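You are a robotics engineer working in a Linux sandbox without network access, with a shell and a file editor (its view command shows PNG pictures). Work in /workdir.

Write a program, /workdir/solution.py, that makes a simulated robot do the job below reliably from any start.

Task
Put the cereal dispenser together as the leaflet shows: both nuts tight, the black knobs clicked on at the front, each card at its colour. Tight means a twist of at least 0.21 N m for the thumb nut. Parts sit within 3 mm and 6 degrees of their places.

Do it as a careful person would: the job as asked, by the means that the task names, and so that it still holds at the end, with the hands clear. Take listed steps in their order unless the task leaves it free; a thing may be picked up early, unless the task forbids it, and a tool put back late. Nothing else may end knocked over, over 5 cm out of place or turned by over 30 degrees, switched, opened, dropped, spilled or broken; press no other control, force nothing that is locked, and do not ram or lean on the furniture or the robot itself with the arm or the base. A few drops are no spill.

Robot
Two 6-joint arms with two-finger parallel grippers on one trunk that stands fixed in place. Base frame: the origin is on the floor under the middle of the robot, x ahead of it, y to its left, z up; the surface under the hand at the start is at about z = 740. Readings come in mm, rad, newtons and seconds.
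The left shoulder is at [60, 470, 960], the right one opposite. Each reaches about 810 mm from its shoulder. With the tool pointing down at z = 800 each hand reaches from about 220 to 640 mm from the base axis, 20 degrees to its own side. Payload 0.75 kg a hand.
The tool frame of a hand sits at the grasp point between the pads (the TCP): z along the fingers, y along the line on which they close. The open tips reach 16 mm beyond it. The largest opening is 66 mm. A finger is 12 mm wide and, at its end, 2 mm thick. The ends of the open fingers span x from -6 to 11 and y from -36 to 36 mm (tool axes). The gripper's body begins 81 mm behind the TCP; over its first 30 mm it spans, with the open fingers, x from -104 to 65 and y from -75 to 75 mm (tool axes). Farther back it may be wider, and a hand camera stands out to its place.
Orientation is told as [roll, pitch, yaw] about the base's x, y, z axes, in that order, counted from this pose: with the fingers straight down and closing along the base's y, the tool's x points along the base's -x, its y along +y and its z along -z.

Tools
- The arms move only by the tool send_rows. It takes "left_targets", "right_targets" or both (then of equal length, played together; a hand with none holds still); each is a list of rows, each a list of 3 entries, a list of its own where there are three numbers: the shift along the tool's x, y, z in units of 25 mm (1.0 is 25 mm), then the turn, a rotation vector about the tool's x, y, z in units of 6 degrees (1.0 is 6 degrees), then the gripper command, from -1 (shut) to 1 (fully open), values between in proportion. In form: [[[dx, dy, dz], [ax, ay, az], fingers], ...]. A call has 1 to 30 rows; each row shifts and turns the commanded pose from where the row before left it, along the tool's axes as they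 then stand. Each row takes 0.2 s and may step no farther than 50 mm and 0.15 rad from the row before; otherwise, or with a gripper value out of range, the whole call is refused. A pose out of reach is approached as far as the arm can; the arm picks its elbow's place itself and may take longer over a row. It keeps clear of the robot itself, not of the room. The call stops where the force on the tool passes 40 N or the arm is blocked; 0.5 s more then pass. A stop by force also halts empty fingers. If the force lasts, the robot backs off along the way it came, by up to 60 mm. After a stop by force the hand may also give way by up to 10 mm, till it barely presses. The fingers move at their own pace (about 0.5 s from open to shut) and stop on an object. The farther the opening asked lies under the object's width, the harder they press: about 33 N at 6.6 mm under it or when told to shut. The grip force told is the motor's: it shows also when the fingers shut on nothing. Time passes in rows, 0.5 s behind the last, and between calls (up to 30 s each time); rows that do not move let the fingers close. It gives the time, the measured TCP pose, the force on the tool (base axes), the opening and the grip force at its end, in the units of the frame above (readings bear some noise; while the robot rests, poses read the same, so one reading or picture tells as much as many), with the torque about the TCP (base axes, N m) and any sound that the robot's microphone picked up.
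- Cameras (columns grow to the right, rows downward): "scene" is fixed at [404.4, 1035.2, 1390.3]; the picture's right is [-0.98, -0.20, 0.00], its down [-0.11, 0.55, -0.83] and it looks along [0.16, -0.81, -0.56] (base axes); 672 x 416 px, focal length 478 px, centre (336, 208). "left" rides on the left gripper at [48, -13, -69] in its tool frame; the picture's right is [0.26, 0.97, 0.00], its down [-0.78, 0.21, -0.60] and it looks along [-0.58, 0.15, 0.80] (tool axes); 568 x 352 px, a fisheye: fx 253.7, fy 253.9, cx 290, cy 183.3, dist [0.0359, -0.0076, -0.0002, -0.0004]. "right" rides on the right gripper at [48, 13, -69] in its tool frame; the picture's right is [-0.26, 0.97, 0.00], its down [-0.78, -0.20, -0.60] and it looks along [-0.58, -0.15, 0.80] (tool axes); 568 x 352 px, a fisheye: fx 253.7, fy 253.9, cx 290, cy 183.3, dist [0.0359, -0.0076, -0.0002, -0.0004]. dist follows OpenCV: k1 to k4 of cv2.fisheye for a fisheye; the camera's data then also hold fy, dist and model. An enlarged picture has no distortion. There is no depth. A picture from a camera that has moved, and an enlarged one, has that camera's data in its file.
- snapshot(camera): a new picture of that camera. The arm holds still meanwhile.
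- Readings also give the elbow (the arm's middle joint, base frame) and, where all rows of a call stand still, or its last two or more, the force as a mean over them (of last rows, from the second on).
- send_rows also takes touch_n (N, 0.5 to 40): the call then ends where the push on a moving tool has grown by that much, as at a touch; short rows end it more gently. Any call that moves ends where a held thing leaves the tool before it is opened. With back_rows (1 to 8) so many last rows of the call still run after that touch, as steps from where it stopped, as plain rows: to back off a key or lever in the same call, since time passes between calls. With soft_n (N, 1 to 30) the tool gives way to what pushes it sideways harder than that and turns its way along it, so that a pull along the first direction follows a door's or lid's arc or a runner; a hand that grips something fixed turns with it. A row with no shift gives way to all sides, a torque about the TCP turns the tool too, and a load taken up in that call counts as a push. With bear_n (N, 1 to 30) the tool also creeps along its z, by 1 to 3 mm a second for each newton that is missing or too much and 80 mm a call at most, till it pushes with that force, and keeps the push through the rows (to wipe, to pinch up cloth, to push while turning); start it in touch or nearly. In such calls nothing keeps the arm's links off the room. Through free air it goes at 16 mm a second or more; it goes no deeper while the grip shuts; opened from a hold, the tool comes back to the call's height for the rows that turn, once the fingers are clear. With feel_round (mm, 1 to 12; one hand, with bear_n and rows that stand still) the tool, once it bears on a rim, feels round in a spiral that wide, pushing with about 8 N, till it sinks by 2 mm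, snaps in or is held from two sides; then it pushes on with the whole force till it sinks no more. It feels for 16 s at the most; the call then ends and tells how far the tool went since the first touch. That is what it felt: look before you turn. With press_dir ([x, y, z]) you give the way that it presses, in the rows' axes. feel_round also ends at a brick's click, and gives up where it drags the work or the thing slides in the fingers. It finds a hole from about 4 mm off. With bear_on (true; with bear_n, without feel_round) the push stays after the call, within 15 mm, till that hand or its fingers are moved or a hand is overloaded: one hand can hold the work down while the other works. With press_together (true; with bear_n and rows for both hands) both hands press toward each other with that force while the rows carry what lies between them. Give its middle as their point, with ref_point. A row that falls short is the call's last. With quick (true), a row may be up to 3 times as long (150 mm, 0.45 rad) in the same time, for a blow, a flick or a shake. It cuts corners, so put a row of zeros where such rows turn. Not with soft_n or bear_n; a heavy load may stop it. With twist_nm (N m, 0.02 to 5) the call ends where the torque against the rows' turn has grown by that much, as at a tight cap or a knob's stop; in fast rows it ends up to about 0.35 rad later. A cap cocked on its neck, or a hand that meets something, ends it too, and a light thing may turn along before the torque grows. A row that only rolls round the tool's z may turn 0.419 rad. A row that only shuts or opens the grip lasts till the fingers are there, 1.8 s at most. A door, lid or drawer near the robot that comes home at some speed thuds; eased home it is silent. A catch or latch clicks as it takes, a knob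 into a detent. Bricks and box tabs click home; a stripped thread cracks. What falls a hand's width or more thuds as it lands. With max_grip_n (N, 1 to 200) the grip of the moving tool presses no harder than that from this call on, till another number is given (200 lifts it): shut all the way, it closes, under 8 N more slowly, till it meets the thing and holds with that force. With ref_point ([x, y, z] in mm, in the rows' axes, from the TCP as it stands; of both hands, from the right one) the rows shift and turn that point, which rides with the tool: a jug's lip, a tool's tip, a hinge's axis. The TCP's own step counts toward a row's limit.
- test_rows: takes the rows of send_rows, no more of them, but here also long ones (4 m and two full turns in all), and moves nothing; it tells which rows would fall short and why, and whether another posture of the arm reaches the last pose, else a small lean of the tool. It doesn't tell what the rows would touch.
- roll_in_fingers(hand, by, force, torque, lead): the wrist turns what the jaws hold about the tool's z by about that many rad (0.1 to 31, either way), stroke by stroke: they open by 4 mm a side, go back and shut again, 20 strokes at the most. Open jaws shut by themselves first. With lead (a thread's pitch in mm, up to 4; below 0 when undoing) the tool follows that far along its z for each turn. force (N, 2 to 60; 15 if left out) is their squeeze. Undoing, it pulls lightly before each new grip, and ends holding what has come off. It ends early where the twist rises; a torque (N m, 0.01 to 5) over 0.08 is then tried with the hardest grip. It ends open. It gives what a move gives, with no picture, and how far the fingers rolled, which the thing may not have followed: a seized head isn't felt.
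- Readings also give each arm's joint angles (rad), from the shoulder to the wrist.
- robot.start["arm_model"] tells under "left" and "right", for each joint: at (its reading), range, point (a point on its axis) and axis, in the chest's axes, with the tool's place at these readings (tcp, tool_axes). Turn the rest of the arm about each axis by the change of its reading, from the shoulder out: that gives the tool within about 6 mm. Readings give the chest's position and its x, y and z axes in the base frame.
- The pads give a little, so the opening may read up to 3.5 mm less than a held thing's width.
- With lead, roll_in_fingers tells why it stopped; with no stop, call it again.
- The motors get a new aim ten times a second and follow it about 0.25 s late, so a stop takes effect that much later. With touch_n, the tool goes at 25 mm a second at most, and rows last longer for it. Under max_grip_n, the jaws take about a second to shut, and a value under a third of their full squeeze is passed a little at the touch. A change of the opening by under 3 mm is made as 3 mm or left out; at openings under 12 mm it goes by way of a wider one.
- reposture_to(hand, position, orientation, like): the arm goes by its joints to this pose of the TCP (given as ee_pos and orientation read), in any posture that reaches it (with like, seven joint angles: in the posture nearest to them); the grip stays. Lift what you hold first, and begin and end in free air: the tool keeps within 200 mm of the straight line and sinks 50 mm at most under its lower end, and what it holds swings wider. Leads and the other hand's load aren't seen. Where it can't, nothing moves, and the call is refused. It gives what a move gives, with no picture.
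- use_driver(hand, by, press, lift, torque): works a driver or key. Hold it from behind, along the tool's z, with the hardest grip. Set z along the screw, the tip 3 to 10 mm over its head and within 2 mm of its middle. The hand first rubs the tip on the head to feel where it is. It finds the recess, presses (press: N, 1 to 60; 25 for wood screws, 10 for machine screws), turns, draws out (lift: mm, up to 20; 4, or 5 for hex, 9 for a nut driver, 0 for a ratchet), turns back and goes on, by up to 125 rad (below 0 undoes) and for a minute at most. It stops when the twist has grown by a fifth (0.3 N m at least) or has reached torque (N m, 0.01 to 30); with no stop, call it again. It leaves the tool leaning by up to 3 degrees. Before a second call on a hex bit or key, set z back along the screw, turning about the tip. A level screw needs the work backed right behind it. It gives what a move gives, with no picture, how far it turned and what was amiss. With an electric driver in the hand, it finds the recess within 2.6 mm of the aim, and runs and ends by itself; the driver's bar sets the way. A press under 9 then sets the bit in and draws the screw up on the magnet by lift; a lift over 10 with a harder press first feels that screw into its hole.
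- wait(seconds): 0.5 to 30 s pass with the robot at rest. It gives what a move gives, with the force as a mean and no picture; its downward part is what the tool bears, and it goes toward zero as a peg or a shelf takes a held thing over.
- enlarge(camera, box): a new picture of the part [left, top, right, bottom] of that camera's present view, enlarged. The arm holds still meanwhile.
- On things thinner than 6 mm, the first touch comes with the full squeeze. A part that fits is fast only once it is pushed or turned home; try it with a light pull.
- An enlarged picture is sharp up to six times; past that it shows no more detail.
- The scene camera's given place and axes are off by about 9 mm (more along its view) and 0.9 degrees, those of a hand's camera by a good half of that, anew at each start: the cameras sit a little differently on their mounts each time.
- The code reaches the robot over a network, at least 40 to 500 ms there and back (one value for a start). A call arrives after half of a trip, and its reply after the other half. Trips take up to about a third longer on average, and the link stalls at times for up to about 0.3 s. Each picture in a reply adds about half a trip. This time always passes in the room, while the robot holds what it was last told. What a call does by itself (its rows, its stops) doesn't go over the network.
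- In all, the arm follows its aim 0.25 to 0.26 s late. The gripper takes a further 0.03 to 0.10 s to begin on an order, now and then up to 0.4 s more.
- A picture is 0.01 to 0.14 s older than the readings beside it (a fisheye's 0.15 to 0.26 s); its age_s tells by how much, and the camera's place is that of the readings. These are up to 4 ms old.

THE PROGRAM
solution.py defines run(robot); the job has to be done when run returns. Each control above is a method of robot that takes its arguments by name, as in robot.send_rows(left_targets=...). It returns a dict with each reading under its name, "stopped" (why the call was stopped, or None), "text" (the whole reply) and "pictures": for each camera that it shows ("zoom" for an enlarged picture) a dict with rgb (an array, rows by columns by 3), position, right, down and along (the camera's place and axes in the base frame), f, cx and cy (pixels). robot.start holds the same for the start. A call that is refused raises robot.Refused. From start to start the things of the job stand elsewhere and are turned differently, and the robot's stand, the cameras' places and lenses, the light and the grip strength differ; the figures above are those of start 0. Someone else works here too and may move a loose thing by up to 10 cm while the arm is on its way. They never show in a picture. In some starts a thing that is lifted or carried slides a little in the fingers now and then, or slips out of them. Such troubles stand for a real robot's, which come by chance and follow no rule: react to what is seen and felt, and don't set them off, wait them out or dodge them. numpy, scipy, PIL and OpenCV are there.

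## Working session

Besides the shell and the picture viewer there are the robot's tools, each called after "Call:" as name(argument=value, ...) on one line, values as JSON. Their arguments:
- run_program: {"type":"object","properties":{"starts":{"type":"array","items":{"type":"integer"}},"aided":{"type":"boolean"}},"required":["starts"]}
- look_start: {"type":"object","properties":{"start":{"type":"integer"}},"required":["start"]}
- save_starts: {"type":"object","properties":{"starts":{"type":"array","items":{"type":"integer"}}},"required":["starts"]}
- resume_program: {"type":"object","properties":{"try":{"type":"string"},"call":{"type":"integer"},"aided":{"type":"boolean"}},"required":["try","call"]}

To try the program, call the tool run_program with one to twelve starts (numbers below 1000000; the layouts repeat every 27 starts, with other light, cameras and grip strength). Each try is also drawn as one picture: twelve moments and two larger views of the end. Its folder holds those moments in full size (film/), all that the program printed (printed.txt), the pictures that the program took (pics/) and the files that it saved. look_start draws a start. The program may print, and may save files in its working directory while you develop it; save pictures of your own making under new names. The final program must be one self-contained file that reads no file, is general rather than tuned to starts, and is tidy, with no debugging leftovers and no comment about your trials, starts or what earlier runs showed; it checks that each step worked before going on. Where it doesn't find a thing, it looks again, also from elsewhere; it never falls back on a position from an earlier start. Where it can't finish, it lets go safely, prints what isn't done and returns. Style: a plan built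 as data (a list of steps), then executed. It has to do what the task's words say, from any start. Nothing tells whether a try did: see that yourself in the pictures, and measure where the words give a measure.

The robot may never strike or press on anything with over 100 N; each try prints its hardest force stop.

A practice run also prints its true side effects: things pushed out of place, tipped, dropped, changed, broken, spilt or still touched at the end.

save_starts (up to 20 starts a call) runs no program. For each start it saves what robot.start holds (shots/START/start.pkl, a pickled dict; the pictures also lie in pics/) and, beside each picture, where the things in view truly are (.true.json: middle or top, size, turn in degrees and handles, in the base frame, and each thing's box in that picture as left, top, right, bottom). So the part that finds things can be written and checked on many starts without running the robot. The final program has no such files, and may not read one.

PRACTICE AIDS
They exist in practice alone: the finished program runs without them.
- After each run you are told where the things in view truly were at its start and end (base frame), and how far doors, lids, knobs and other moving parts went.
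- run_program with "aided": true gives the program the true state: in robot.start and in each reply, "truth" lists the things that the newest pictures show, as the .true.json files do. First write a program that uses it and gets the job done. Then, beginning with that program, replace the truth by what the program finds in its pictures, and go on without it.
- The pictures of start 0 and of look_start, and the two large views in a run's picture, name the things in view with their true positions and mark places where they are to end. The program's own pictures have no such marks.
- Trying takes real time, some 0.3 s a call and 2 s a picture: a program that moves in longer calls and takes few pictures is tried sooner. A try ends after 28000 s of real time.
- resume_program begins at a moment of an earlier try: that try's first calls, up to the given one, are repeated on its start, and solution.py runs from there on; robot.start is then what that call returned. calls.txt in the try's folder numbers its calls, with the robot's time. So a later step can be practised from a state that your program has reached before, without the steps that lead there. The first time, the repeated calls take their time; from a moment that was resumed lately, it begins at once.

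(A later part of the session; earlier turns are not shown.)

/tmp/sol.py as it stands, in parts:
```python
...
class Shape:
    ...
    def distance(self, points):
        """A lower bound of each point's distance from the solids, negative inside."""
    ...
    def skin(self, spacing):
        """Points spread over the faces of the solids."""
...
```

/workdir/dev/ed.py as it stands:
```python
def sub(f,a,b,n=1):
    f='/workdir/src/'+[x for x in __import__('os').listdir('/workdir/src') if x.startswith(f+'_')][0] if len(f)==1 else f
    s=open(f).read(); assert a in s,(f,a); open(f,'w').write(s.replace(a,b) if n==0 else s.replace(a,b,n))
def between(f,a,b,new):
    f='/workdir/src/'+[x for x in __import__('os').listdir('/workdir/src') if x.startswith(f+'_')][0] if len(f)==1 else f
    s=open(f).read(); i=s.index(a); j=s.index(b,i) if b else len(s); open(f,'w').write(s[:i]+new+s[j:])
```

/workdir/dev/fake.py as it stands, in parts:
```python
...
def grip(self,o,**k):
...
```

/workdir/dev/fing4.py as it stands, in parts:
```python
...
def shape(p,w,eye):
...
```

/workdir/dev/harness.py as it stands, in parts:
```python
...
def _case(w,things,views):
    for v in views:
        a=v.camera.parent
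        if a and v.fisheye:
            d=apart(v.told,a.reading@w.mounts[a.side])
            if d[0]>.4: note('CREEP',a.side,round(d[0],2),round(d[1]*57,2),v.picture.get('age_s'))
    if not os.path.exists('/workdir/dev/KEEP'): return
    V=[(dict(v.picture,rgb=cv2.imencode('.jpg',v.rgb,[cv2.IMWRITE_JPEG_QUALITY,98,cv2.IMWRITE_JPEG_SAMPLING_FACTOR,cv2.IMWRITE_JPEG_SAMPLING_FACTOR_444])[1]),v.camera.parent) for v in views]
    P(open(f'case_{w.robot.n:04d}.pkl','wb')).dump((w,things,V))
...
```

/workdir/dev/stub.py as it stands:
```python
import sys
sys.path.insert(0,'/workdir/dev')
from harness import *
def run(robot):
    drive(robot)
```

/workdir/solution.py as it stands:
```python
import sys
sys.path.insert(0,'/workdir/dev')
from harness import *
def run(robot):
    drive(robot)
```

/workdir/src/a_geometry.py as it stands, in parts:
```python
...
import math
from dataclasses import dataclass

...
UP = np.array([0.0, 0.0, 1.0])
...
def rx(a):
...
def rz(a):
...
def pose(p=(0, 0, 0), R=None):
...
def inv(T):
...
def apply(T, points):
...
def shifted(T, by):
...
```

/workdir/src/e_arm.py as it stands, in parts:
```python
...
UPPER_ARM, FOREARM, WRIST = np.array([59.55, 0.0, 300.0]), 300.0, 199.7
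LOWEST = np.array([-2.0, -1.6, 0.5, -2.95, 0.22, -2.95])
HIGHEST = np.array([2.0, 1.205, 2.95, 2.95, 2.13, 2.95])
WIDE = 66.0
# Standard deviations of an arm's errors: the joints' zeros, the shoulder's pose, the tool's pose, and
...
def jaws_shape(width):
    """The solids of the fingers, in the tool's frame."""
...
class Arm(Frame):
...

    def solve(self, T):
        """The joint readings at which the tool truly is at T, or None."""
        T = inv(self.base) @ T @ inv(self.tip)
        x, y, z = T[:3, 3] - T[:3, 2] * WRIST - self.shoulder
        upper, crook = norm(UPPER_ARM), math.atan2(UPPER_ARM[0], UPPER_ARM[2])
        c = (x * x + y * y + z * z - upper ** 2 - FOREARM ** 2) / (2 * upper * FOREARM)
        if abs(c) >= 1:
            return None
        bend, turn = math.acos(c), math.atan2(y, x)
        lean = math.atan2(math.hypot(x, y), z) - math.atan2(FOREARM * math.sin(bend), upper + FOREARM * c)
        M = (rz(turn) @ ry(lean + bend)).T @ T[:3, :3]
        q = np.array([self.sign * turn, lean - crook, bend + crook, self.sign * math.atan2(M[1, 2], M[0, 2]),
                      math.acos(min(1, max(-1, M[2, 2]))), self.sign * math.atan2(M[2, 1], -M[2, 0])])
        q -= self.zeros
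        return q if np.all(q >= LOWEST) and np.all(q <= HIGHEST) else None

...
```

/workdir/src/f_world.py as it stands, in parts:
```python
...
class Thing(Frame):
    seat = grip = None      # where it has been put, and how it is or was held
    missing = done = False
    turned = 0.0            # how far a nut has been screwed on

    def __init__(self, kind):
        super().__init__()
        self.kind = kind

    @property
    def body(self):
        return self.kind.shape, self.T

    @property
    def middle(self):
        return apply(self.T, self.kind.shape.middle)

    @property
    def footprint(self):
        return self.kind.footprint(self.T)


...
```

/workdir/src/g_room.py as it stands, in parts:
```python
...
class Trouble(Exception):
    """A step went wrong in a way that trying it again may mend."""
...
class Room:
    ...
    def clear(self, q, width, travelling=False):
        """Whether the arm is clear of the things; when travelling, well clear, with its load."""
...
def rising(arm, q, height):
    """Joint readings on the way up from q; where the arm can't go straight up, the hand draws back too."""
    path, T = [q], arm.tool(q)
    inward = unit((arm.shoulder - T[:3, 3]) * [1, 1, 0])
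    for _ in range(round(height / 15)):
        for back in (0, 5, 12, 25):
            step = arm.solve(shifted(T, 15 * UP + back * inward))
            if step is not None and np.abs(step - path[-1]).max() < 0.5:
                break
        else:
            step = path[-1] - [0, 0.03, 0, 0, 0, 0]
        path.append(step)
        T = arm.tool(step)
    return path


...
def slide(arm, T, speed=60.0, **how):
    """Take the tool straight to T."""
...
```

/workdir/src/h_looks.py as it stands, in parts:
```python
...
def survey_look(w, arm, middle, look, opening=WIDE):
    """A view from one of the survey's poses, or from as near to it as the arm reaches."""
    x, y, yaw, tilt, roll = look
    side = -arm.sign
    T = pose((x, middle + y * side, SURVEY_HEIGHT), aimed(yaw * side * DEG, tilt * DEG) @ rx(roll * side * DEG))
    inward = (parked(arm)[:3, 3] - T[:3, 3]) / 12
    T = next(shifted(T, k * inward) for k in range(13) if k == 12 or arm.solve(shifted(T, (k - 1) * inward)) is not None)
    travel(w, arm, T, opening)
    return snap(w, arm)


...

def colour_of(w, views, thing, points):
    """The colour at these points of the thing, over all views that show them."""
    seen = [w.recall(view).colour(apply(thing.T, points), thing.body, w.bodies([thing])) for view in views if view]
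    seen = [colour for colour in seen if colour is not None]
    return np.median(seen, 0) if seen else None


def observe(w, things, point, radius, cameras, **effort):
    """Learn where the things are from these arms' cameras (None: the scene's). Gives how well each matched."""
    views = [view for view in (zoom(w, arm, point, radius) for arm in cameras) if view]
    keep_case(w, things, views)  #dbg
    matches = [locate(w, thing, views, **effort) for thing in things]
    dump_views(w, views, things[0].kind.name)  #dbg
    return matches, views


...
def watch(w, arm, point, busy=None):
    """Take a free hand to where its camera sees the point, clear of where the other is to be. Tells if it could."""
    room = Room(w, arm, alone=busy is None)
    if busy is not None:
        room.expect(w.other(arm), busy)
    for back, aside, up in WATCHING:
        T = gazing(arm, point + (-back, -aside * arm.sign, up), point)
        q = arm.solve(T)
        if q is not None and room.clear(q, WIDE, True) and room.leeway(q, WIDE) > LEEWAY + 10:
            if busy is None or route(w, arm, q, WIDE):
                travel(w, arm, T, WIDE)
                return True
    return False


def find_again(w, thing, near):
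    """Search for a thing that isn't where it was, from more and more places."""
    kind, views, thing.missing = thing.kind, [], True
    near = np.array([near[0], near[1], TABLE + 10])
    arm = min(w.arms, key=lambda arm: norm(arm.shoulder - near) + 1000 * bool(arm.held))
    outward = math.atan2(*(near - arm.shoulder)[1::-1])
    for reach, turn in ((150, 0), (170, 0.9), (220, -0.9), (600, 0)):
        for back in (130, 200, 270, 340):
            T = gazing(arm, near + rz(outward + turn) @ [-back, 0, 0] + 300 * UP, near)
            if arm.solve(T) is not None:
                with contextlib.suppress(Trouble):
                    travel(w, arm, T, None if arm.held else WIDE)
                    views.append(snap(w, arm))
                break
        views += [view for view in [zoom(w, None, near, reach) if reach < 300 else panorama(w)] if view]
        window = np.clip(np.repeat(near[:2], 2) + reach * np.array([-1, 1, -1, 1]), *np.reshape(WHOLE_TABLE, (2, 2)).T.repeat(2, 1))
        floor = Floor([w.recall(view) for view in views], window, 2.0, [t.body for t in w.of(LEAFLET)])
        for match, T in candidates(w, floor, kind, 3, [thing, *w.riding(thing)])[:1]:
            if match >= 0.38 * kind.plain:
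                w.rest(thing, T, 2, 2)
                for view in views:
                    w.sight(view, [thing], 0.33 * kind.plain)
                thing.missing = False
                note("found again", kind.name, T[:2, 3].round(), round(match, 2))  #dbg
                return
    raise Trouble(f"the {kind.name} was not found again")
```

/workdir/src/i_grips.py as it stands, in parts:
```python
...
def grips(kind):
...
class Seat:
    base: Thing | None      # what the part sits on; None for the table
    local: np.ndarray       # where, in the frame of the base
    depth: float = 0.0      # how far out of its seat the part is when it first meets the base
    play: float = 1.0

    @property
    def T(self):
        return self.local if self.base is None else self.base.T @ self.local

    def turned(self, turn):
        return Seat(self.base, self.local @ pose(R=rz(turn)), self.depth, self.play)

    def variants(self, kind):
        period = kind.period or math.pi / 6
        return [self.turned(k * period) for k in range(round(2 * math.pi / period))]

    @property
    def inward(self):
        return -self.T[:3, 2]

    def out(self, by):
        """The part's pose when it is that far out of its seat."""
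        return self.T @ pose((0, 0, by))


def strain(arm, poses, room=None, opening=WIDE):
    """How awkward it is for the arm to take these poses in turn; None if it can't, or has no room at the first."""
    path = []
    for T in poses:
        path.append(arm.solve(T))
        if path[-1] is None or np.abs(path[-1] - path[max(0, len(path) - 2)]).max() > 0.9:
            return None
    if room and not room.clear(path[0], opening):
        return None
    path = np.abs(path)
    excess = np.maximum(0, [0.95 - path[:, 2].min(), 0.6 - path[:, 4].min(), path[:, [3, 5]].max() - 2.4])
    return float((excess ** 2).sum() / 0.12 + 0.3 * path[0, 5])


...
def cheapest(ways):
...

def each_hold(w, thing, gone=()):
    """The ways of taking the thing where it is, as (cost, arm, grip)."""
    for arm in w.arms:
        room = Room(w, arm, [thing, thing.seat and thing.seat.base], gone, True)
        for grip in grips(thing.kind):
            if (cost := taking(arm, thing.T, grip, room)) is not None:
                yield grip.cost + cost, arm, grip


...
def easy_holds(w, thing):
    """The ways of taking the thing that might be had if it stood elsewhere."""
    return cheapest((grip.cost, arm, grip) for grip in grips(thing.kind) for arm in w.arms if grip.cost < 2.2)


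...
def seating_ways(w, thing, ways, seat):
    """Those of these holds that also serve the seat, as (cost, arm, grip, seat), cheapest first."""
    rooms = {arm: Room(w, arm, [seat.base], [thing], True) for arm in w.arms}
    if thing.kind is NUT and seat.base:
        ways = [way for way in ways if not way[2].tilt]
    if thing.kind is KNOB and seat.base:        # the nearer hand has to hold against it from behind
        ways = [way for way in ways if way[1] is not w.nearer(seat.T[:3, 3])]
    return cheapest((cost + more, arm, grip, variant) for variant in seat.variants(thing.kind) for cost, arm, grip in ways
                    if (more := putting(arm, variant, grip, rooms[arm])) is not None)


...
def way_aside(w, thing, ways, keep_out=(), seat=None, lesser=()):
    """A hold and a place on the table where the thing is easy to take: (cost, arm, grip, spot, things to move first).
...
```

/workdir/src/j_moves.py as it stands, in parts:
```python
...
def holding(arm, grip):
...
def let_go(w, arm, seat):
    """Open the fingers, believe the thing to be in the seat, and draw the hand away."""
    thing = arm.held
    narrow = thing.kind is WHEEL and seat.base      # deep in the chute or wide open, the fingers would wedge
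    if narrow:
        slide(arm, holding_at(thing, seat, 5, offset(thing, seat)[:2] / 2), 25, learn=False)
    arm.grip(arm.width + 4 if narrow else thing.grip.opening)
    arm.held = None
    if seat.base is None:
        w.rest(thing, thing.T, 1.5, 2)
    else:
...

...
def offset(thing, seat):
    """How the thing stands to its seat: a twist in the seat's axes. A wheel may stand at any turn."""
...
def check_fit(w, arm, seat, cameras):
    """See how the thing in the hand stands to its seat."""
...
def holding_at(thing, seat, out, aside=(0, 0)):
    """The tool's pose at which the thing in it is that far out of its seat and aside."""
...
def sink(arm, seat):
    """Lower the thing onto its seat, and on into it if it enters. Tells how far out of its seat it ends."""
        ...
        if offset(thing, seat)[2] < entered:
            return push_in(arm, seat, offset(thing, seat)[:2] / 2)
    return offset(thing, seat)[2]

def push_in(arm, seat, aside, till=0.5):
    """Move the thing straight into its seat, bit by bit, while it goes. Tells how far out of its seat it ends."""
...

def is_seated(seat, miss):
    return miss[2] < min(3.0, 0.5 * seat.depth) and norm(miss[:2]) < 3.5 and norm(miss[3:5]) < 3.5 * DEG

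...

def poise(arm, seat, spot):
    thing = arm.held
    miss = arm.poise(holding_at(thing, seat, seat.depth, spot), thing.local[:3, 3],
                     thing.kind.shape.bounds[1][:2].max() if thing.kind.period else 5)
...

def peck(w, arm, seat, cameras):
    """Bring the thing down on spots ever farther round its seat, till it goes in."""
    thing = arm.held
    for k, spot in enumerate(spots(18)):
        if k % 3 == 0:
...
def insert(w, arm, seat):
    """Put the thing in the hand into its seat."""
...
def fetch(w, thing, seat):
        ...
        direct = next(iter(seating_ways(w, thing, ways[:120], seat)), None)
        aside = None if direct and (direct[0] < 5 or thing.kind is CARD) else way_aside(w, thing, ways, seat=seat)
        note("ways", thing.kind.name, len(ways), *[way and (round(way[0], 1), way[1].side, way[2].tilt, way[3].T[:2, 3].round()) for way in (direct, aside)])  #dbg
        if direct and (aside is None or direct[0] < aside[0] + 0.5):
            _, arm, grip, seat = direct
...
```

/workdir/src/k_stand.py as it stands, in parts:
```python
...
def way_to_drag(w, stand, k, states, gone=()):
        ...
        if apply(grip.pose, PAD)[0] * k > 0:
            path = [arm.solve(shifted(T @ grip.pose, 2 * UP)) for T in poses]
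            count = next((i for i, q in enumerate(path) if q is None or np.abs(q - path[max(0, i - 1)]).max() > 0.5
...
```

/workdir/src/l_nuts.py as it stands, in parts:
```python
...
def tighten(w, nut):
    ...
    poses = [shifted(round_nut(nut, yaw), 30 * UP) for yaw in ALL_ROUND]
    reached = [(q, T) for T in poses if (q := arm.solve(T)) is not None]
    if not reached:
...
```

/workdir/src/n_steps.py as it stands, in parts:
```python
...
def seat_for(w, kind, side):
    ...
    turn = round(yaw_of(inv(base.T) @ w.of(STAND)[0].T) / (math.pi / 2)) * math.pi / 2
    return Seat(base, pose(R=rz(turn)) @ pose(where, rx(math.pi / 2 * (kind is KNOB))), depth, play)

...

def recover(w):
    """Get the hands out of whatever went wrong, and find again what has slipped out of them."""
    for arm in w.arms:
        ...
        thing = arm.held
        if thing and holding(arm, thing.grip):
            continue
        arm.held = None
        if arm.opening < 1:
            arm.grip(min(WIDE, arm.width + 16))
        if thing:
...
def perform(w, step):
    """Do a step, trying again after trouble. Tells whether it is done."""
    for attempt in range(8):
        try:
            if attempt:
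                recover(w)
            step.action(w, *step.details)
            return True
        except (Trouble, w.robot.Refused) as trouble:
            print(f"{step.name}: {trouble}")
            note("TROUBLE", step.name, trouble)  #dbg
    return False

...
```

```bash
cd /workdir; cat src/a_geometry.py | head -30; cat > /tmp/e.py <<'E'
import sys; sys.path.insert(0,'/workdir/dev')
from ed import *
# limits with some to spare
sub('e','''LOWEST = np.array([-2.0, -1.6, 0.5, -2.95, 0.22, -2.95])
HIGHEST = np.array([2.0, 1.205, 2.95, 2.95, 2.13, 2.95])
''','''LOWEST = np.array([-2.0, -1.6, 0.39, -3.01, 0.16, -3.01])
HIGHEST = np.array([2.0, 1.215, 2.95, 3.01, 2.18, 3.01])
SPARE = np.array([0.0, 0.01, 0.11, 0.06, 0.05, 0.06])       # what plans leave of that range for corrections
''')
sub('e','''    def solve(self, T):
        """The joint readings at which the tool truly is at T, or None."""''','''    def solve(self, T, spare=0.0):
        """The joint readings at which the tool truly is at T, or None."""''')
sub('e','''np.all(q >= LOWEST) and np.all(q <= HIGHEST)''','''np.all(q >= LOWEST + spare) and np.all(q <= HIGHEST - spare)''')
sub('i','''        path.append(arm.solve(T))
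''','''        path.append(arm.solve(T, SPARE))
''')
sub('h','''arm.solve(shifted(T, (k - 1) * inward)) is not None''','''arm.solve(shifted(T, (k - 1) * inward), SPARE) is not None''')
sub('h','''        q = arm.solve(T)
        if q is not None and room.clear(q, WIDE, True)''','''        q = arm.solve(T, SPARE)
        if q is not None and room.clear(q, WIDE, True)''')
sub('h','''            if arm.solve(T) is not None:
                with contextlib''','''            if arm.solve(T, SPARE) is not None:
                with contextlib''')
sub('k','''path = [arm.solve(shifted(T @ grip.pose, 2 * UP)) for T in poses]''','''path = [arm.solve(shifted(T @ grip.pose, 2 * UP), SPARE) for T in poses]''')
sub('l','''if (q := arm.solve(T)) is not None]''','''if (q := arm.solve(T, SPARE)) is not None]''')
sub('g','''            step = arm.solve(shifted(T, 15 * UP + back * inward))
''','''            step = arm.solve(shifted(T, 15 * UP + back * inward), SPARE * (len(path) > 4))
''')
between('h','def colour_of(','def observe(','')
# seats with a drop
sub('i','''    play: float = 1.0

''','''    play: float = 1.0
    drop: float = 0.0       # how far out of its seat the part is let go, if the fingers would wedge deeper in

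''')
sub('i','''return Seat(self.base, self.local @ pose(R=rz(turn)), self.depth, self.play)''','''return replace(self, local=self.local @ pose(R=rz(turn)))''')
sub('a','from dataclasses import dataclass','from dataclasses import dataclass, replace')
sub('n','''rx(math.pi / 2 * (kind is KNOB))), depth, play)''','''rx(math.pi / 2 * (kind is KNOB))), depth, play, 5.0 * (kind is WHEEL))''')
sub('j','''    narrow = thing.kind is WHEEL and seat.base      # deep in the chute or wide open, the fingers would wedge
    if narrow:
        slide(arm, holding_at(thing, seat, 5, offset(thing, seat)[:2] / 2), 25, learn=False)
    arm.grip(arm.width + 4 if narrow else thing.grip.opening)
''','''    if seat.drop and offset(thing, seat)[2] < seat.drop - 1:
        slide(arm, holding_at(thing, seat, seat.drop, offset(thing, seat)[:2] / 2), 25, learn=False)
    arm.grip(arm.width + 4 if seat.drop else thing.grip.opening)
''')
sub('j','''return push_in(arm, seat, offset(thing, seat)[:2] / 2)''','''return push_in(arm, seat, offset(thing, seat)[:2] / 2, 0.5 + 1.5 * seat.drop)''')
sub('j','''def push_in(arm, seat, aside, till=0.5):''','''def push_in(arm, seat, aside, till):''')
sub('j','''def is_seated(seat, miss):
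    return miss[2] < min(3.0, 0.5 * seat.depth) and''','''def is_seated(seat, miss, short=0.0):
    return miss[2] < short + min(3.0, 0.5 * seat.depth) and''')
sub('j','''def peck(w, arm, seat, cameras):
    """Bring the thing down on spots ever farther round its seat, till it goes in."""
    thing = arm.held
''','''def fingers_fit(arm, seat, out):
    """Whether the fingers stay off what the thing in them is to sit on, when it is that far out of its seat."""
    T = inv(seat.base.T) @ holding_at(arm.held, seat, out)
    return seat.base.kind.shape.distance(apply(T, jaws_shape(2 * round(arm.width / 2)).skin(7))).min() > 0


def peck(w, arm, seat, cameras):
    """Bring the thing down on spots ever farther round its seat, till it goes in."""
    thing, short = arm.held, 2 * seat.drop
''')
sub('j','''        poise(arm, seat, spot)
        if sink(arm, seat) < min(5, 0.7 * seat.depth) and is_seated(seat, check_fit(w, arm, seat, cameras)):
''','''            if not fingers_fit(arm, seat, short + 2.5):
                raise Trouble(f"the {thing.kind.name} sits too deep in the fingers")
        poise(arm, seat, spot)
        if sink(arm, seat) < short + min(5, 0.7 * seat.depth) and is_seated(seat, check_fit(w, arm, seat, cameras), short):
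''')
# taking afresh
sub('f','''    missing = done = False
''','''    missing = done = False
    failed = ()             # the holds on it, as (arm, grip), with which something went wrong
''')
sub('i','''def each_hold(w, thing, gone=()):''','''def dislike(thing, arm, grip):
    """The cost of a hold, which is greater if one like it has failed."""
    return grip.cost + 1.5 * sum(arm is other and grip.tilt == before.tilt for other, before in thing.failed)


def each_hold(w, thing, gone=()):''')
sub('i','''yield grip.cost + cost, arm, grip''','''yield dislike(thing, arm, grip) + cost, arm, grip''')
sub('i','''cheapest((grip.cost, arm, grip) for grip in grips(thing.kind)''','''cheapest((dislike(thing, arm, grip), arm, grip) for grip in grips(thing.kind)''')
sub('i','''    if thing.kind is NUT and seat.base:
        ways = [way for way in ways if not way[2].tilt]
''','''    if seat.base:
        ways = [way for way in ways if abs(way[2].tilt) <= {NUT: 0, WHEEL: 50}.get(thing.kind, 90)]
''')
sub('j','''        aside = None if direct and (direct[0] < 5 or thing.kind is CARD) else way_aside(w, thing, ways, seat=seat)
''','''        penalty = math.inf if (thing.parent, thing.grip) in thing.failed[-1:] else 0
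        aside = None if direct and (direct[0] + penalty < 5 or thing.kind is CARD) else way_aside(w, thing, ways, seat=seat)
''')
sub('j','''direct[0] < aside[0] + 0.5):''','''direct[0] + penalty < aside[0] + 0.5):''')
sub('n','''def recover(w):
    """Get the hands out of whatever went wrong, and find again what has slipped out of them."""''','''def recover(w, trouble):
    """Get the hands out of whatever went wrong, and find again what has slipped out of them."""''')
sub('n','''        if thing and holding(arm, thing.grip):
            continue
''','''        if thing and holding(arm, thing.grip):
            if not isinstance(trouble, Moved):
                thing.failed += ((arm, thing.grip),)
            continue
''')
sub('n','''    for attempt in range(8):
        try:
            if attempt:
                recover(w)
''','''    last = None
    for _ in range(8):
        try:
            if last:
                recover(w, last)
''')
sub('n','''            print(f"{step.name}: {trouble}")
''','''            print(f"{step.name}: {trouble}")
            last = trouble
''')
E
python3 /tmp/e.py; grep -n "push_in" src/*.py; for l in 3 8 22; do SEED=1 python3 dev/fake.py $l | tail -2; done
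```

```text
import contextlib
import functools
import itertools
import math
from dataclasses import dataclass

import cv2
import numpy as np
from scipy.spatial import ConvexHull
from scipy.spatial.transform import Rotation

cv2.setNumThreads(1)

# ------------------------------------------------------------------------------------------------
# Geometry. Lengths are in mm, angles in rad, poses are 4 x 4 matrices.
# ------------------------------------------------------------------------------------------------

TABLE = 740.0
DEG = math.pi / 180
UP = np.array([0.0, 0.0, 1.0])
norm = np.linalg.norm


def rx(a):
    c, s = math.cos(a), math.sin(a)
    return np.array([[1, 0, 0], [0, c, -s], [0, s, c]])


def ry(a):
    c, s = math.cos(a), math.sin(a)
src/j_moves.py:161:            return push_in(arm, seat, offset(thing, seat)[:2] / 2, 0.5 + 1.5 * seat.drop)
src/j_moves.py:165:def push_in(arm, seat, aside, till):
src/m_knobs.py:19:        out = push_in(arm, seat, spot, 4)
   ways lid 154 (0.7, 'right', 20, array([450., -58.])) None
3 ok | drags 5 aside ['bridge', 'pan', 'hopper', 'wheel'] free [] | staged [] max 1.5 12 s cpu 614 s
   ways lid 57 (0.9, 'right', 20, array([453., -70.])) None
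8 ok | drags 2 aside ['bridge', 'lid', 'bridge', 'chute', 'bridge', 'wheel', 'hopper', 'pan'] free [] | staged ['wheel'] max 1.9 18 s cpu 599 s
   ways lid 123 (1.1, 'right', 20, array([452., -58.])) None
22 ok | drags 3 aside ['bridge', 'pan', 'hopper', 'wheel'] free [] | staged [] max 1.9 10 s cpu 576 s
```

```bash
cd /workdir; cp dev/stub.py solution.py; du -sh runs; df -h . | tail -1; ls dev
```

```text
7.1G	runs
/dev/vda        252G  8.8G   73G  11% /
KEEP
__pycache__
base.py
build.py
calib.pkl
calib.py
calib2.py
ed.py
fake.py
fd.py
fd2.py
fing.py
fing2.py
fing3.py
fing4.py
fkfit.py
fv.py
harness.py
hy.py
hy2.py
lay.py
lg
lib.py
m8.py
m8b.py
m8c.py
m8d.py
meas.py
measure.py
mv1.py
mv2.py
pmodels.py
q1.py
rect.py
remodel.py
s12.py
show.py
sl
stub.py
t1.py
t2.py
t3.py
t4.py
t5.py
t6.py
t7.py
tr
v8.py
vf.py
```

Call:
run_program(starts=[35,49,6,19,31,34], aided=true)

```text
start 35: the program ran to its end; ended at 1652 s after 1185 calls; force stops 0; side effects: none; picture: runs/035_start35/film.png
truly, at the start (base frame, mm): cereal stand middle [573.0, -49.0, 806.0], turned -86.0 degrees; crumb pan middle [312.0, -59.0, 749.0], turned -83.0 degrees; bridge board middle [418.0, -104.0, 746.0], turned -96.0 degrees; cereal chute middle [338.0, 222.0, 782.0], turned 165.0 degrees; paddle wheel middle [427.0, 102.0, 760.0], turned -75.0 degrees; cereal hopper middle [569.0, 184.0, 789.0], turned -4.0 degrees; hopper lid middle [485.0, 371.0, 756.0], turned 141.0 degrees; cereal chute middle [542.0, -318.0, 782.0], turned 88.0 degrees; paddle wheel middle [378.0, -297.0, 760.0], turned -102.0 degrees; cereal hopper middle [650.0, -290.0, 789.0], turned 159.0 degrees; hopper lid middle [685.0, -453.0, 756.0], turned 98.0 degrees; name card middle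 [472.0, -424.0, 766.0], turned -94.0 degrees; name card middle [520.0, -427.0, 766.0], turned -94.0 degrees; thumb nut middle [325.0, 80.0, 747.0], turned -81.0 degrees; wheel knob middle [459.0, 201.0, 751.0], turned 60.0 degrees; thumb nut middle [320.0, -212.0, 747.0], turned -104.0 degrees
truly, at the end (base frame, mm): cereal stand middle [428.0, -1.0, 806.0], turned -89.0 degrees; crumb pan middle [448.0, -1.0, 756.0], turned -89.0 degrees; bridge board middle [449.0, 0.0, 851.0], turned -89.0 degrees; cereal chute middle [448.0, 58.0, 875.0], turned -88.0 degrees; paddle wheel middle [439.0, 57.0, 888.0], turned -88.0 degrees; cereal hopper middle [448.0, 58.0, 958.0], turned -88.0 degrees; hopper lid middle [449.0, 59.0, 1016.0], turned -178.0 degrees; cereal chute middle [450.0, -58.0, 875.0], turned 91.0 degrees; paddle wheel middle [442.0, -58.0, 888.0], turned -89.0 degrees; cereal hopper middle [449.0, -59.0, 958.0], turned -179.0 degrees; hopper lid middle [450.0, -59.0, 1016.0], turned -179.0 degrees; name card middle [373.0, 56.0, 769.0], turned -89.0 degrees; name card middle [375.0, -60.0, 769.0], turned -89.0 degrees; thumb nut middle [446.0, 125.0, 864.0], turned 26.0 degrees; wheel knob middle [404.0, -59.0, 888.0], turned -89.0 degrees; thumb nut middle [451.0, -125.0, 864.0], turned -125.0 degrees
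stand within reach: the lid has been moved
stand within reach: the fingers didn't get down round the stand
A thumb nut is tight with 0.36 N m.
A thumb nut is tight with 0.45 N m.

start 49: the program ran to its end; ended at 1713 s after 1207 calls; force stops 0; side effects: none; picture: runs/035_start49/film.png
truly, at the start (base frame, mm): cereal stand middle [629.0, -75.0, 806.0], turned -34.0 degrees; crumb pan middle [323.0, -70.0, 749.0], turned -90.0 degrees; bridge board middle [401.0, -62.0, 746.0], turned -88.0 degrees; cereal chute middle [609.0, 350.0, 782.0], turned -48.0 degrees; paddle wheel middle [337.0, 147.0, 760.0], turned -81.0 degrees; cereal hopper middle [565.0, 169.0, 789.0], turned 164.0 degrees; hopper lid middle [472.0, 332.0, 756.0], turned -30.0 degrees; cereal chute middle [355.0, -401.0, 782.0], turned -19.0 degrees; paddle wheel middle [403.0, -284.0, 760.0], turned -75.0 degrees; cereal hopper middle [621.0, -324.0, 789.0], turned 11.0 degrees; hopper lid middle [630.0, -483.0, 756.0], turned 162.0 degrees; name card middle [449.0, -425.0, 766.0], turned -99.0 degrees; name card middle [496.0, -433.0, 766.0], turned -99.0 degrees; thumb nut middle [312.0, 70.0, 747.0], turned -46.0 degrees; wheel knob middle [420.0, 229.0, 751.0], turned -86.0 degrees; thumb nut middle [298.0, -222.0, 747.0], turned 157.0 degrees
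truly, at the end (base frame, mm): cereal stand middle [416.0, -6.0, 806.0], turned -89.0 degrees; crumb pan middle [436.0, -7.0, 756.0], turned -89.0 degrees; bridge board middle [436.0, -5.0, 851.0], turned -90.0 degrees; cereal chute middle [436.0, 53.0, 875.0], turned -90.0 degrees; paddle wheel middle [428.0, 53.0, 888.0], turned -90.0 degrees; cereal hopper middle [437.0, 53.0, 958.0], turned -180.0 degrees; hopper lid middle [437.0, 53.0, 1016.0], turned 0.0 degrees; cereal chute middle [437.0, -63.0, 875.0], turned -89.0 degrees; paddle wheel middle [428.0, -63.0, 888.0], turned -89.0 degrees; cereal hopper middle [437.0, -63.0, 958.0], turned 1.0 degrees; hopper lid middle [437.0, -63.0, 1016.0], turned -179.0 degrees; name card middle [361.0, 51.0, 769.0], turned -90.0 degrees; name card middle [363.0, -64.0, 769.0], turned -89.0 degrees; thumb nut middle [434.0, 119.0, 864.0], turned 39.0 degrees; wheel knob middle [390.0, -64.0, 888.0], turned -89.0 degrees; thumb nut middle [437.0, -131.0, 864.0], turned 162.0 degrees
A thumb nut is tight with 0.28 N m.
A thumb nut is tight with 0.31 N m.

start 6: the program ran to its end; ended at 1977 s after 1145 calls; force stops 0; side effects: none; picture: runs/035_start6/film.png
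truly, at the start (base frame, mm): cereal stand middle [595.0, -125.0, 806.0], turned -28.0 degrees; crumb pan middle [280.0, -107.0, 749.0], turned -90.0 degrees; bridge board middle [371.0, -132.0, 746.0], turned -97.0 degrees; cereal chute middle [302.0, 232.0, 782.0], turned -179.0 degrees; paddle wheel middle [347.0, 114.0, 760.0], turned -98.0 degrees; cereal hopper middle [581.0, 89.0, 789.0], turned 108.0 degrees; hopper lid middle [557.0, 270.0, 756.0], turned -110.0 degrees; cereal chute middle [441.0, -329.0, 782.0], turned -105.0 degrees; paddle wheel middle [318.0, -351.0, 760.0], turned -106.0 degrees; cereal hopper middle [609.0, -371.0, 789.0], turned -82.0 degrees; hopper lid middle [566.0, -542.0, 756.0], turned 97.0 degrees; name card middle [312.0, -477.0, 766.0], turned -86.0 degrees; name card middle [360.0, -473.0, 766.0], turned -86.0 degrees; thumb nut middle [253.0, 85.0, 747.0], turned 97.0 degrees; wheel knob middle [458.0, 103.0, 751.0], turned -65.0 degrees; thumb nut middle [288.0, -265.0, 747.0], turned -82.0 degrees
truly, at the end (base frame, mm): cereal stand middle [425.0, -11.0, 806.0], turned -87.0 degrees; crumb pan middle [445.0, -8.0, 757.0], turned -86.0 degrees; bridge board middle [445.0, -10.0, 851.0], turned -87.0 degrees; cereal chute middle [443.0, 48.0, 875.0], turned -87.0 degrees; paddle wheel middle [434.0, 47.0, 888.0], turned -87.0 degrees; cereal hopper middle [443.0, 47.0, 958.0], turned 93.0 degrees; hopper lid middle [443.0, 47.0, 1016.0], turned -87.0 degrees; cereal chute middle [449.0, -67.0, 875.0], turned -86.0 degrees; paddle wheel middle [439.0, -68.0, 888.0], turned -86.0 degrees; cereal hopper middle [448.0, -67.0, 958.0], turned -87.0 degrees; hopper lid middle [448.0, -67.0, 1016.0], turned -177.0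 degrees; name card middle [368.0, 45.0, 769.0], turned -87.0 degrees; name card middle [374.0, -71.0, 769.0], turned -87.0 degrees; thumb nut middle [438.0, 115.0, 864.0], turned 131.0 degrees; wheel knob middle [402.0, -71.0, 888.0], turned -86.0 degrees; thumb nut middle [452.0, -134.0, 864.0], turned -78.0 degrees
stand within reach: the fingers didn't get down round the bridge
A thumb nut is tight with 0.42 N m.
A thumb nut is tight with 0.35 N m.

start 19: the program ran to its end; ended at 1914 s after 1166 calls; force stops 0; side effects: none; picture: runs/035_start19/film.png
truly, at the start (base frame, mm): cereal stand middle [580.0, 40.0, 806.0], turned 176.0 degrees; crumb pan middle [282.0, 31.0, 749.0], turned -90.0 degrees; bridge board middle [376.0, 58.0, 746.0], turned -89.0 degrees; cereal chute middle [310.0, 419.0, 782.0], turned 23.0 degrees; paddle wheel middle [318.0, 320.0, 760.0], turned -68.0 degrees; cereal hopper middle [549.0, 245.0, 789.0], turned -173.0 degrees; hopper lid middle [444.0, 425.0, 756.0], turned -69.0 degrees; cereal chute middle [313.0, -253.0, 782.0], turned 24.0 degrees; paddle wheel middle [401.0, -145.0, 760.0], turned -97.0 degrees; cereal hopper middle [615.0, -129.0, 789.0], turned 56.0 degrees; hopper lid middle [637.0, -296.0, 756.0], turned -129.0 degrees; name card middle [397.0, -349.0, 766.0], turned -74.0 degrees; name card middle [443.0, -336.0, 766.0], turned -74.0 degrees; thumb nut middle [316.0, 236.0, 747.0], turned 163.0 degrees; wheel knob middle [386.0, 247.0, 751.0], turned -175.0 degrees; thumb nut middle [252.0, -183.0, 747.0], turned 4.0 degrees
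truly, at the end (base frame, mm): cereal stand middle [423.0, 5.0, 806.0], turned -91.0 degrees; crumb pan middle [444.0, 5.0, 756.0], turned -91.0 degrees; bridge board middle [444.0, 3.0, 851.0], turned -91.0 degrees; cereal chute middle [445.0, 61.0, 875.0], turned 88.0 degrees; paddle wheel middle [436.0, 62.0, 888.0], turned -92.0 degrees; cereal hopper middle [446.0, 61.0, 958.0], turned 177.0 degrees; hopper lid middle [446.0, 61.0, 1016.0], turned 177.0 degrees; cereal chute middle [443.0, -54.0, 875.0], turned -92.0 degrees; paddle wheel middle [434.0, -54.0, 888.0], turned -92.0 degrees; cereal hopper middle [443.0, -54.0, 958.0], turned 88.0 degrees; hopper lid middle [443.0, -53.0, 1016.0], turned -92.0 degrees; name card middle [370.0, 64.0, 769.0], turned -92.0 degrees; name card middle [368.0, -52.0, 769.0], turned -91.0 degrees; thumb nut middle [446.0, 129.0, 864.0], turned 158.0 degrees; wheel knob middle [397.0, -53.0, 888.0], turned 88.0 degrees; thumb nut middle [440.0, -121.0, 864.0], turned 144.0 degrees
first thumb nut on its stud: the nut has been moved
A thumb nut is tight with 0.32 N m.
A thumb nut is tight with 0.29 N m.

start 31: the program ran to its end; ended at 1956 s after 1308 calls; force stops 0; side effects: none; picture: runs/035_start31/film.png
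truly, at the start (base frame, mm): cereal stand middle [574.0, -85.0, 806.0], turned 1.0 degrees; crumb pan middle [280.0, -130.0, 749.0], turned -90.0 degrees; bridge board middle [368.0, -138.0, 746.0], turned -84.0 degrees; cereal chute middle [450.0, 75.0, 782.0], turned 126.0 degrees; paddle wheel middle [325.0, 92.0, 760.0], turned -85.0 degrees; cereal hopper middle [579.0, 57.0, 789.0], turned -90.0 degrees; hopper lid middle [546.0, 227.0, 756.0], turned 75.0 degrees; cereal chute middle [357.0, -628.0, 782.0], turned 34.0 degrees; paddle wheel middle [331.0, -338.0, 760.0], turned -98.0 degrees; cereal hopper middle [531.0, -363.0, 789.0], turned -147.0 degrees; hopper lid middle [570.0, -573.0, 756.0], turned -167.0 degrees; name card middle [295.0, -485.0, 766.0], turned -75.0 degrees; name card middle [341.0, -473.0, 766.0], turned -75.0 degrees; thumb nut middle [282.0, 157.0, 747.0], turned -113.0 degrees; wheel knob middle [386.0, 174.0, 751.0], turned -70.0 degrees; thumb nut middle [244.0, -273.0, 747.0], turned -104.0 degrees
truly, at the end (base frame, mm): cereal stand middle [429.0, -10.0, 806.0], turned -89.0 degrees; crumb pan middle [450.0, -6.0, 760.0], turned 91.0 degrees; bridge board middle [449.0, -9.0, 851.0], turned -89.0 degrees; cereal chute middle [449.0, 50.0, 875.0], turned 91.0 degrees; paddle wheel middle [440.0, 50.0, 888.0], turned -89.0 degrees; cereal hopper middle [449.0, 50.0, 958.0], turned -90.0 degrees; hopper lid middle [448.0, 50.0, 1016.0], turned 90.0 degrees; cereal chute middle [450.0, -67.0, 875.0], turned 91.0 degrees; paddle wheel middle [442.0, -67.0, 888.0], turned -89.0 degrees; cereal hopper middle [450.0, -67.0, 958.0], turned -89.0 degrees; hopper lid middle [450.0, -66.0, 1016.0], turned -89.0 degrees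; name card middle [374.0, 48.0, 769.0], turned -89.0 degrees; name card middle [377.0, -69.0, 769.0], turned -89.0 degrees; thumb nut middle [446.0, 116.0, 864.0], turned -112.0 degrees; wheel knob middle [404.0, -67.0, 888.0], turned -89.0 degrees; thumb nut middle [452.0, -134.0, 864.0], turned -110.0 degrees
crumb pan in its recess: the pan sits too deep in the fingers
crumb pan in its recess: the pan sits too deep in the fingers
bridge on the posts: the hopper has been moved
A thumb nut is tight with 0.36 N m.
A thumb nut is tight with 0.31 N m.

start 34: the program ran to its end; ended at 1906 s after 1232 calls; force stops 0; side effects: none; picture: runs/035_start34/film.png
truly, at the start (base frame, mm): cereal stand middle [486.0, 124.0, 806.0], turned -87.0 degrees; crumb pan middle [284.0, 95.0, 749.0], turned -92.0 degrees; bridge board middle [361.0, 80.0, 746.0], turned -90.0 degrees; cereal chute middle [491.0, 362.0, 782.0], turned 146.0 degrees; paddle wheel middle [341.0, 282.0, 760.0], turned -91.0 degrees; cereal hopper middle [637.0, 115.0, 789.0], turned 12.0 degrees; hopper lid middle [578.0, 478.0, 756.0], turned -90.0 degrees; cereal chute middle [461.0, -115.0, 782.0], turned -94.0 degrees; paddle wheel middle [359.0, -117.0, 760.0], turned -88.0 degrees; cereal hopper middle [564.0, -120.0, 789.0], turned -81.0 degrees; hopper lid middle [529.0, -301.0, 756.0], turned -111.0 degrees; name card middle [369.0, -338.0, 766.0], turned -125.0 degrees; name card middle [408.0, -366.0, 766.0], turned -125.0 degrees; thumb nut middle [251.0, 242.0, 747.0], turned -120.0 degrees; wheel knob middle [397.0, 397.0, 751.0], turned 73.0 degrees; thumb nut middle [250.0, -57.0, 747.0], turned -86.0 degrees
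truly, at the end (base frame, mm): cereal stand middle [425.0, 7.0, 806.0], turned -91.0 degrees; crumb pan middle [444.0, 8.0, 756.0], turned -91.0 degrees; bridge board middle [445.0, 7.0, 851.0], turned 89.0 degrees; cereal chute middle [446.0, 65.0, 875.0], turned 89.0 degrees; paddle wheel middle [435.0, 65.0, 888.0], turned -91.0 degrees; cereal hopper middle [446.0, 64.0, 958.0], turned -1.0 degrees; hopper lid middle [447.0, 64.0, 1016.0], turned 179.0 degrees; cereal chute middle [445.0, -50.0, 875.0], turned -91.0 degrees; paddle wheel middle [436.0, -50.0, 888.0], turned -91.0 degrees; cereal hopper middle [445.0, -50.0, 958.0], turned -91.0 degrees; hopper lid middle [446.0, -50.0, 1016.0], turned -1.0 degrees; name card middle [372.0, 67.0, 769.0], turned -91.0 degrees; name card middle [370.0, -50.0, 769.0], turned -91.0 degrees; thumb nut middle [447.0, 132.0, 864.0], turned -126.0 degrees; wheel knob middle [398.0, -50.0, 888.0], turned -91.0 degrees; thumb nut middle [443.0, -118.0, 864.0], turned -159.0 degrees
right card in its slot: the card didn't go into its place
A thumb nut is tight with 0.28 N m.
A thumb nut is tight with 0.34 N m.
```

```bash
cd /workdir; W=420 dev/lg 035 'FINAL|TROUBLE|SHORT|ERROR' | cut -c1-420; W=200 dev/lg 035_start31 'STEP [23] |pan' | tail -50
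```

```text
== 035_start19
[388 688s] TROUBLE first thumb nut on its stud the nut has been moved
[1166 1913s] FINAL board[2,21,111]0/0 chute[-56,21,135]-1/0 chute[59,21,135]-1/0 hopper[-56,22,218]-2/0 hopper[59,21,218]-1/0 pan[0,21,16]0/0 lid[-56,22,276]-2/0 lid[58,21,276]-1/0 card[-58,-54,29]-1/0 card[58,-54,29]0/0 wheel[-57,12,148]-1/90 wheel[59,12,148]-1/90 nut[-124,21,124]-21/0 nut[126,19,124]-35/0 knob[58,-25,148]-1/90 knob[-58,-25,148]-1/90
== 035_start31
[286 510s] TROUBLE crumb pan in its recess the pan sits too deep in the fingers
[323 575s] TROUBLE crumb pan in its recess the pan sits too deep in the fingers
[472 785s] TROUBLE bridge on the posts the hopper has been moved
[1308 1955s] FINAL board[-1,20,111]0/0 chute[-60,21,135]0/0 chute[57,20,135]0/0 hopper[-60,21,218]-1/0 hopper[57,20,218]0/0 pan[-4,21,20]0/2 lid[-60,20,276]-1/0 lid[56,20,276]0/0 card[-59,-54,29]0/0 card[58,-53,29]0/0 wheel[-60,12,148]0/90 wheel[57,12,148]0/90 nut[-126,19,124]-23/0 nut[124,21,124]-21/0 knob[57,-26,148]0/90
== 035_start34
[413 656s] TROUBLE right card in its slot the card didn't go into its place
[1232 1905s] FINAL board[0,20,111]0/0 chute[-58,20,135]0/0 chute[57,21,135]0/0 hopper[-57,20,218]0/0 hopper[57,21,218]0/0 pan[-1,19,16]0/0 lid[-57,21,276]0/0 lid[57,22,276]0/0 card[-59,-54,29]0/0 card[58,-54,29]0/0 wheel[-58,9,148]0/90 wheel[57,12,148]0/90 nut[-125,20,124]-35/0 nut[125,20,124]22/0 knob[57,-26,148]0/90
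== 035_start35
[48 109s] TROUBLE stand within reach the lid has been moved
[117 211s] TROUBLE stand within reach the fingers didn't get down round the stand
[1185 1652s] FINAL board[-1,21,111]0/0 chute[-59,21,135]1/0 chute[57,21,135]0/0 hopper[-59,21,218]1/0 hopper[58,20,218]0/0 pan[0,20,16]0/0 lid[-60,22,276]1/0 lid[58,21,276]0/0 card[-58,-54,29]0/0 card[58,-54,29]0/0 wheel[-58,12,148]1/90 wheel[57,13,148]0/90 nut[-126,20,124]25/0 nut[124,21,124]-36/0 knob[58,-25,148]0/90
== 035_start49
[1207 1713s] FINAL board[-1,20,111]-1/0 chute[-59,21,135]-1/0 chute[57,20,135]0/0 hopper[-59,22,218]-1/0 hopper[57,20,218]0/0 pan[1,20,16]0/0 lid[-59,22,276]-1/0 lid[57,20,276]0/0 card[-58,-54,29]-1/0 card[57,-54,29]0/0 wheel[-59,13,148]-1/90 wheel[57,11,148]0/90 nut[-125,20,124]38/0 nut[125,19,124]-19/0 knob[58,-27,148]0/90
== 035_start6
[53 130s] TROUBLE stand within reach the fingers didn't get down round the bridge
[1145 1975s] FINAL board[0,20,111]0/0 chute[-58,21,135]0/0 chute[57,21,135]1/0 hopper[-57,21,218]0/0 hopper[57,20,218]0/0 pan[-2,20,17]1/1 lid[-57,21,276]0/0 lid[57,20,276]0/0 card[-59,-54,29]0/0 card[57,-54,29]0/0 wheel[-57,12,148]0/90 wheel[58,11,148]1/90 nut[-125,20,124]38/0 nut[124,21,124]9/0 knob[59,-26,148]1/90
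== 035_start31
[45 85s] bri[369,-136,0,96] lid[546,229,0,75] sta[576,-83,0,1] lid[572,-570,0,13] chu[450,78,0,126] whe[326,94,0,-85] pan[280,-128,-1,90] chu[360,-625,0,34] rac[320,-477,0,-75] whe[333,-336,0,-98] lea
[45 85s] drags (-1, ([405., -84., 1.]), ['bridge', 'pan']) (1, ([363., -147., -36.]), ['bridge', 'pan']) (-1, ([421., -12., -90.]), ['bridge', 'chute', 'wheel', 'pan'])
[62 136s] drags (-1, ([405., -85., 1.]), ['pan']) (1, ([363., -147., -36.]), ['pan']) (-1, ([421., -12., -90.]), ['chute', 'wheel', 'pan'])
[62 136s] aside pan ((2.5), 'left', 20, ([372., 268.]), [], True)
[71 152s] gripped pan left tilt 20 miss 0.7 width 55.0 of 55 33.6
[73 154s] in hand pan [-2.6 1.1 0.5 -0.1 -0.7 0.4] [0.61]
[75 161s] in hand pan [-1.4 1.1 -0.2 -2.1 -1.1 0.6] [0.57]
[264 473s] bri[660,-426,0,-75] lid[547,229,0,76] sta[430,-7,0,-88] lid[572,-570,0,13] chu[576,362,0,90] whe[360,387,0,-74] pan[374,266,0,-150] chu[360,-625,0,34] rac[320,-477,0,-75] whe[333,-336,0,-98
[264 473s] STEP 2 crumb pan in its recess
[264 473s] ways pan 14 (1.7, 'left', 10, ([450., -7.])) None
[274 488s] gripped pan left tilt 10 miss 0.7 width 55.0 of 55 33.3
[276 489s] in hand pan [0.7 0.8 2.4 -2.4 -0.6 0.6] [0.54]
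[282 508s] in hand pan [1.4 1. -5.9 -1.3 -1.7 0.5] [0.59 0.59]
[282 508s] check fit pan [5.18 -1.76 29.18 1.07 -0.31 0.14]
[286 510s] in hand pan [1. 1. -5.9 -1.3 -1.8 0.3] [0.59 0.6 ]
[286 510s] check fit pan [0.87 -1.19 10.95 0.01 -0.68 0.15]
[286 510s] TROUBLE crumb pan in its recess the pan sits too deep in the fingers
[288 513s] ways pan 1 (1.2, 'left', 10, ([449., -7.])) ((3.3), 'left', 10, ([276., -8.]))
[292 528s] in hand pan [-0.6 1.2 -6.3 -0.2 -1. 0.3] [0.57]
[297 534s] ways pan 22 (0.8, 'right', 10, ([449., -7.])) None
[308 558s] gripped pan right tilt 10 miss 1.0 width 55.0 of 55 33.0
[310 560s] in hand pan [-0.5 0.5 -0.5 4.4 -0.5 -1.2] [0.5]
[315 569s] in hand pan [1.5 -0.1 -4. 1.5 -2.5 -0. ] [0.52 0.41]
[315 569s] check fit pan [2.29 0.44 27.29 -3.18 2.18 -0.78]
[319 572s] in hand pan [0.6 -0.7 -6.2 -0.7 -1. -0.1] [0.62 0.64]
[319 572s] check fit pan [1.06 -0.8 10.96 -2.67 -2.18 0.56]
[323 575s] in hand pan [1.8 -0.9 -6.5 -0.6 -1.8 -0.3] [0.64 0.57]
[323 575s] check fit pan [1.06 -0.85 9.71 0.08 0.51 0.31]
[323 575s] TROUBLE crumb pan in its recess the pan sits too deep in the fingers
[325 578s] ways pan 1 (0.6, 'right', 10, ([449., -6.])) ((1.7), 'right', 10, ([276., -8.]))
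[328 588s] in hand pan [1.2 -0.7 -3.8 -0.8 -2.9 0.3] [0.56]
[333 594s] ways pan 22 (0.9, 'right', 20, ([449., -6.])) None
[343 608s] gripped pan right tilt 20 miss 1.7 width 55.0 of 55 33.0
[345 610s] in hand pan [-0.3 -0.2 1. -0.8 -1.8 -0.2] [0.56]
[350 619s] in hand pan [-1.6 -0.1 1.4 -0.2 -1.4 -0.5] [0.52 0.54]
[350 619s] check fit pan [-2.45 -1.36 24.92 0.65 0.19 0.73]
[354 622s] in hand pan [-1.7 -0.2 1.3 -0.3 -1.4 -0.5] [0.6 0.53]
[354 622s] check fit pan [-2.24 -0.25 11.69 -0.27 0.42 -0.1 ]
[368 637s] in hand pan [-1.7 -0.3 1.1 -1.9 -4.2 -0.1] [0.66 0.5 ]
[368 637s] check fit pan [-2.59 0.53 0.76 -1.43 3.31 0.03]
[380 650s] in hand pan [-2.3 -0.3 0.6 -1.7 -6.9 -0.4] [0.64 0.49]
[380 650s] check fit pan [-2.82 1.75 1.3 0.65 3.4 0.19]
[385 654s] placed pan [-2.3 0.66 2.09 -0.96 1.46 -0.92] 0.46
[385 654s] STEP 3 telling the cards' colours
[1304 1955s] END bri[450,-6,106,91] lid[449,52,261,91] sta[430,-7,0,-89] lid[450,-64,261,91] chu[449,52,94,91] whe[442,49,130,-89] pan[450,-6,8,-89] chu[452,-64,94,91] rac[321,-477,0,-75] whe[441,-61,
[1308 1955s] FINAL board[-1,20,111]0/0 chute[-60,21,135]0/0 chute[57,20,135]0/0 hopper[-60,21,218]-1/0 hopper[57,20,218]0/0 pan[-4,21,20]0/2 lid[-60,20,276]-1/0 lid[56,20,276]0/0 card[-59,-54,29]0/0 c
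```

```bash
cd /workdir; W=260 dev/sl 035_start31 274 287 1; ls runs/035_start31 | grep -E '0(27[4-9]|28[0-9]|38[0-9])'
```

```text
[274 488s] gripped pan left tilt 10 miss 0.7 width 55.0 of 55 33.3
[276 489s] . see pan all 0.64 0.55 [-1. 0.9 -2.4 2.3 0.6 -0.2] left 0.65 0.56/281 [-0.4 0.8 -1.1 0.6 0.4 -0.1]
[276 489s] in hand pan [0.7 0.8 2.4 -2.4 -0.6 0.6] [0.54]
[282 508s] . see stand all 0.64 0.60 [-0.2 -0. 0.6 -0.1 -0. -0.1] left 0.39 0.30/123 [-0.2 -0.3 0.1 -0. 0.1 -0.2] sceneZ 0.70 0.67/349 [-0.1 0.2 0. -0. -0. 0.1] rightZ 0.66 0.61/470 [0.1 -0.2 0.6 -0. -0. 0. ]
[282 508s] . see pan all 0.49 0.38 [0.4 2.6 8. -1.6 2. -0.1] left 0.72 0.71/262 [0.4 -1.7 3.9 0.4 0.2 0.2] sceneZ 0.70 0.63/198 [0.4 2.3 0.3 -0.3 -0.5 -0.4] rightZ 0.48 0.47/294 [0.6 0.2 2. 0.6 -0.1 -0.3]
[282 508s] in hand pan [1.4 1. -5.9 -1.3 -1.7 0.5] [0.59 0.59]
[282 508s] check fit pan [5.18 -1.76 29.18 1.07 -0.31 0.14]
[286 510s] . see stand all 0.61 0.52 [-0. 0. -0.2 -0.1 -0.1 -0. ] left 0.56 0.48/91 [0.5 0.2 0.9 -0. -0. -0. ] sceneZ 0.71 0.67/321 [-0.1 -0. 0. -0. -0. 0. ] rightZ 0.64 0.57/463 [-0.4 -0.2 -0.1 -0.1 -0. 0. ]
[286 510s] . see pan all 0.56 0.49 [0. 0.1 -0.1 -0.3 -0.3 0.1] left 0.74 0.73/301 [0.1 -0.1 0. 0.1 0.5 0.3] sceneZ 0.68 0.64/196 [-0.1 -0.4 -0.2 0.3 -0.4 -0.2] rightZ 0.50 0.48/312 [0.3 0.2 0.7 0.2 0. -0.3]
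[286 510s] in hand pan [1. 1. -5.9 -1.3 -1.8 0.3] [0.59 0.6 ]
[286 510s] check fit pan [0.87 -1.19 10.95 0.01 -0.68 0.15]
[286 510s] TROUBLE crumb pan in its recess the pan sits too deep in the fingers
case_0276.pkl
case_0282.pkl
case_0286.pkl
case_0380.pkl
case_0385.pkl
v0276_pan.jpg
v0282_stand.jpg
v0286_stand.jpg
v0380_stand.jpg
v0385_stand.jpg
```

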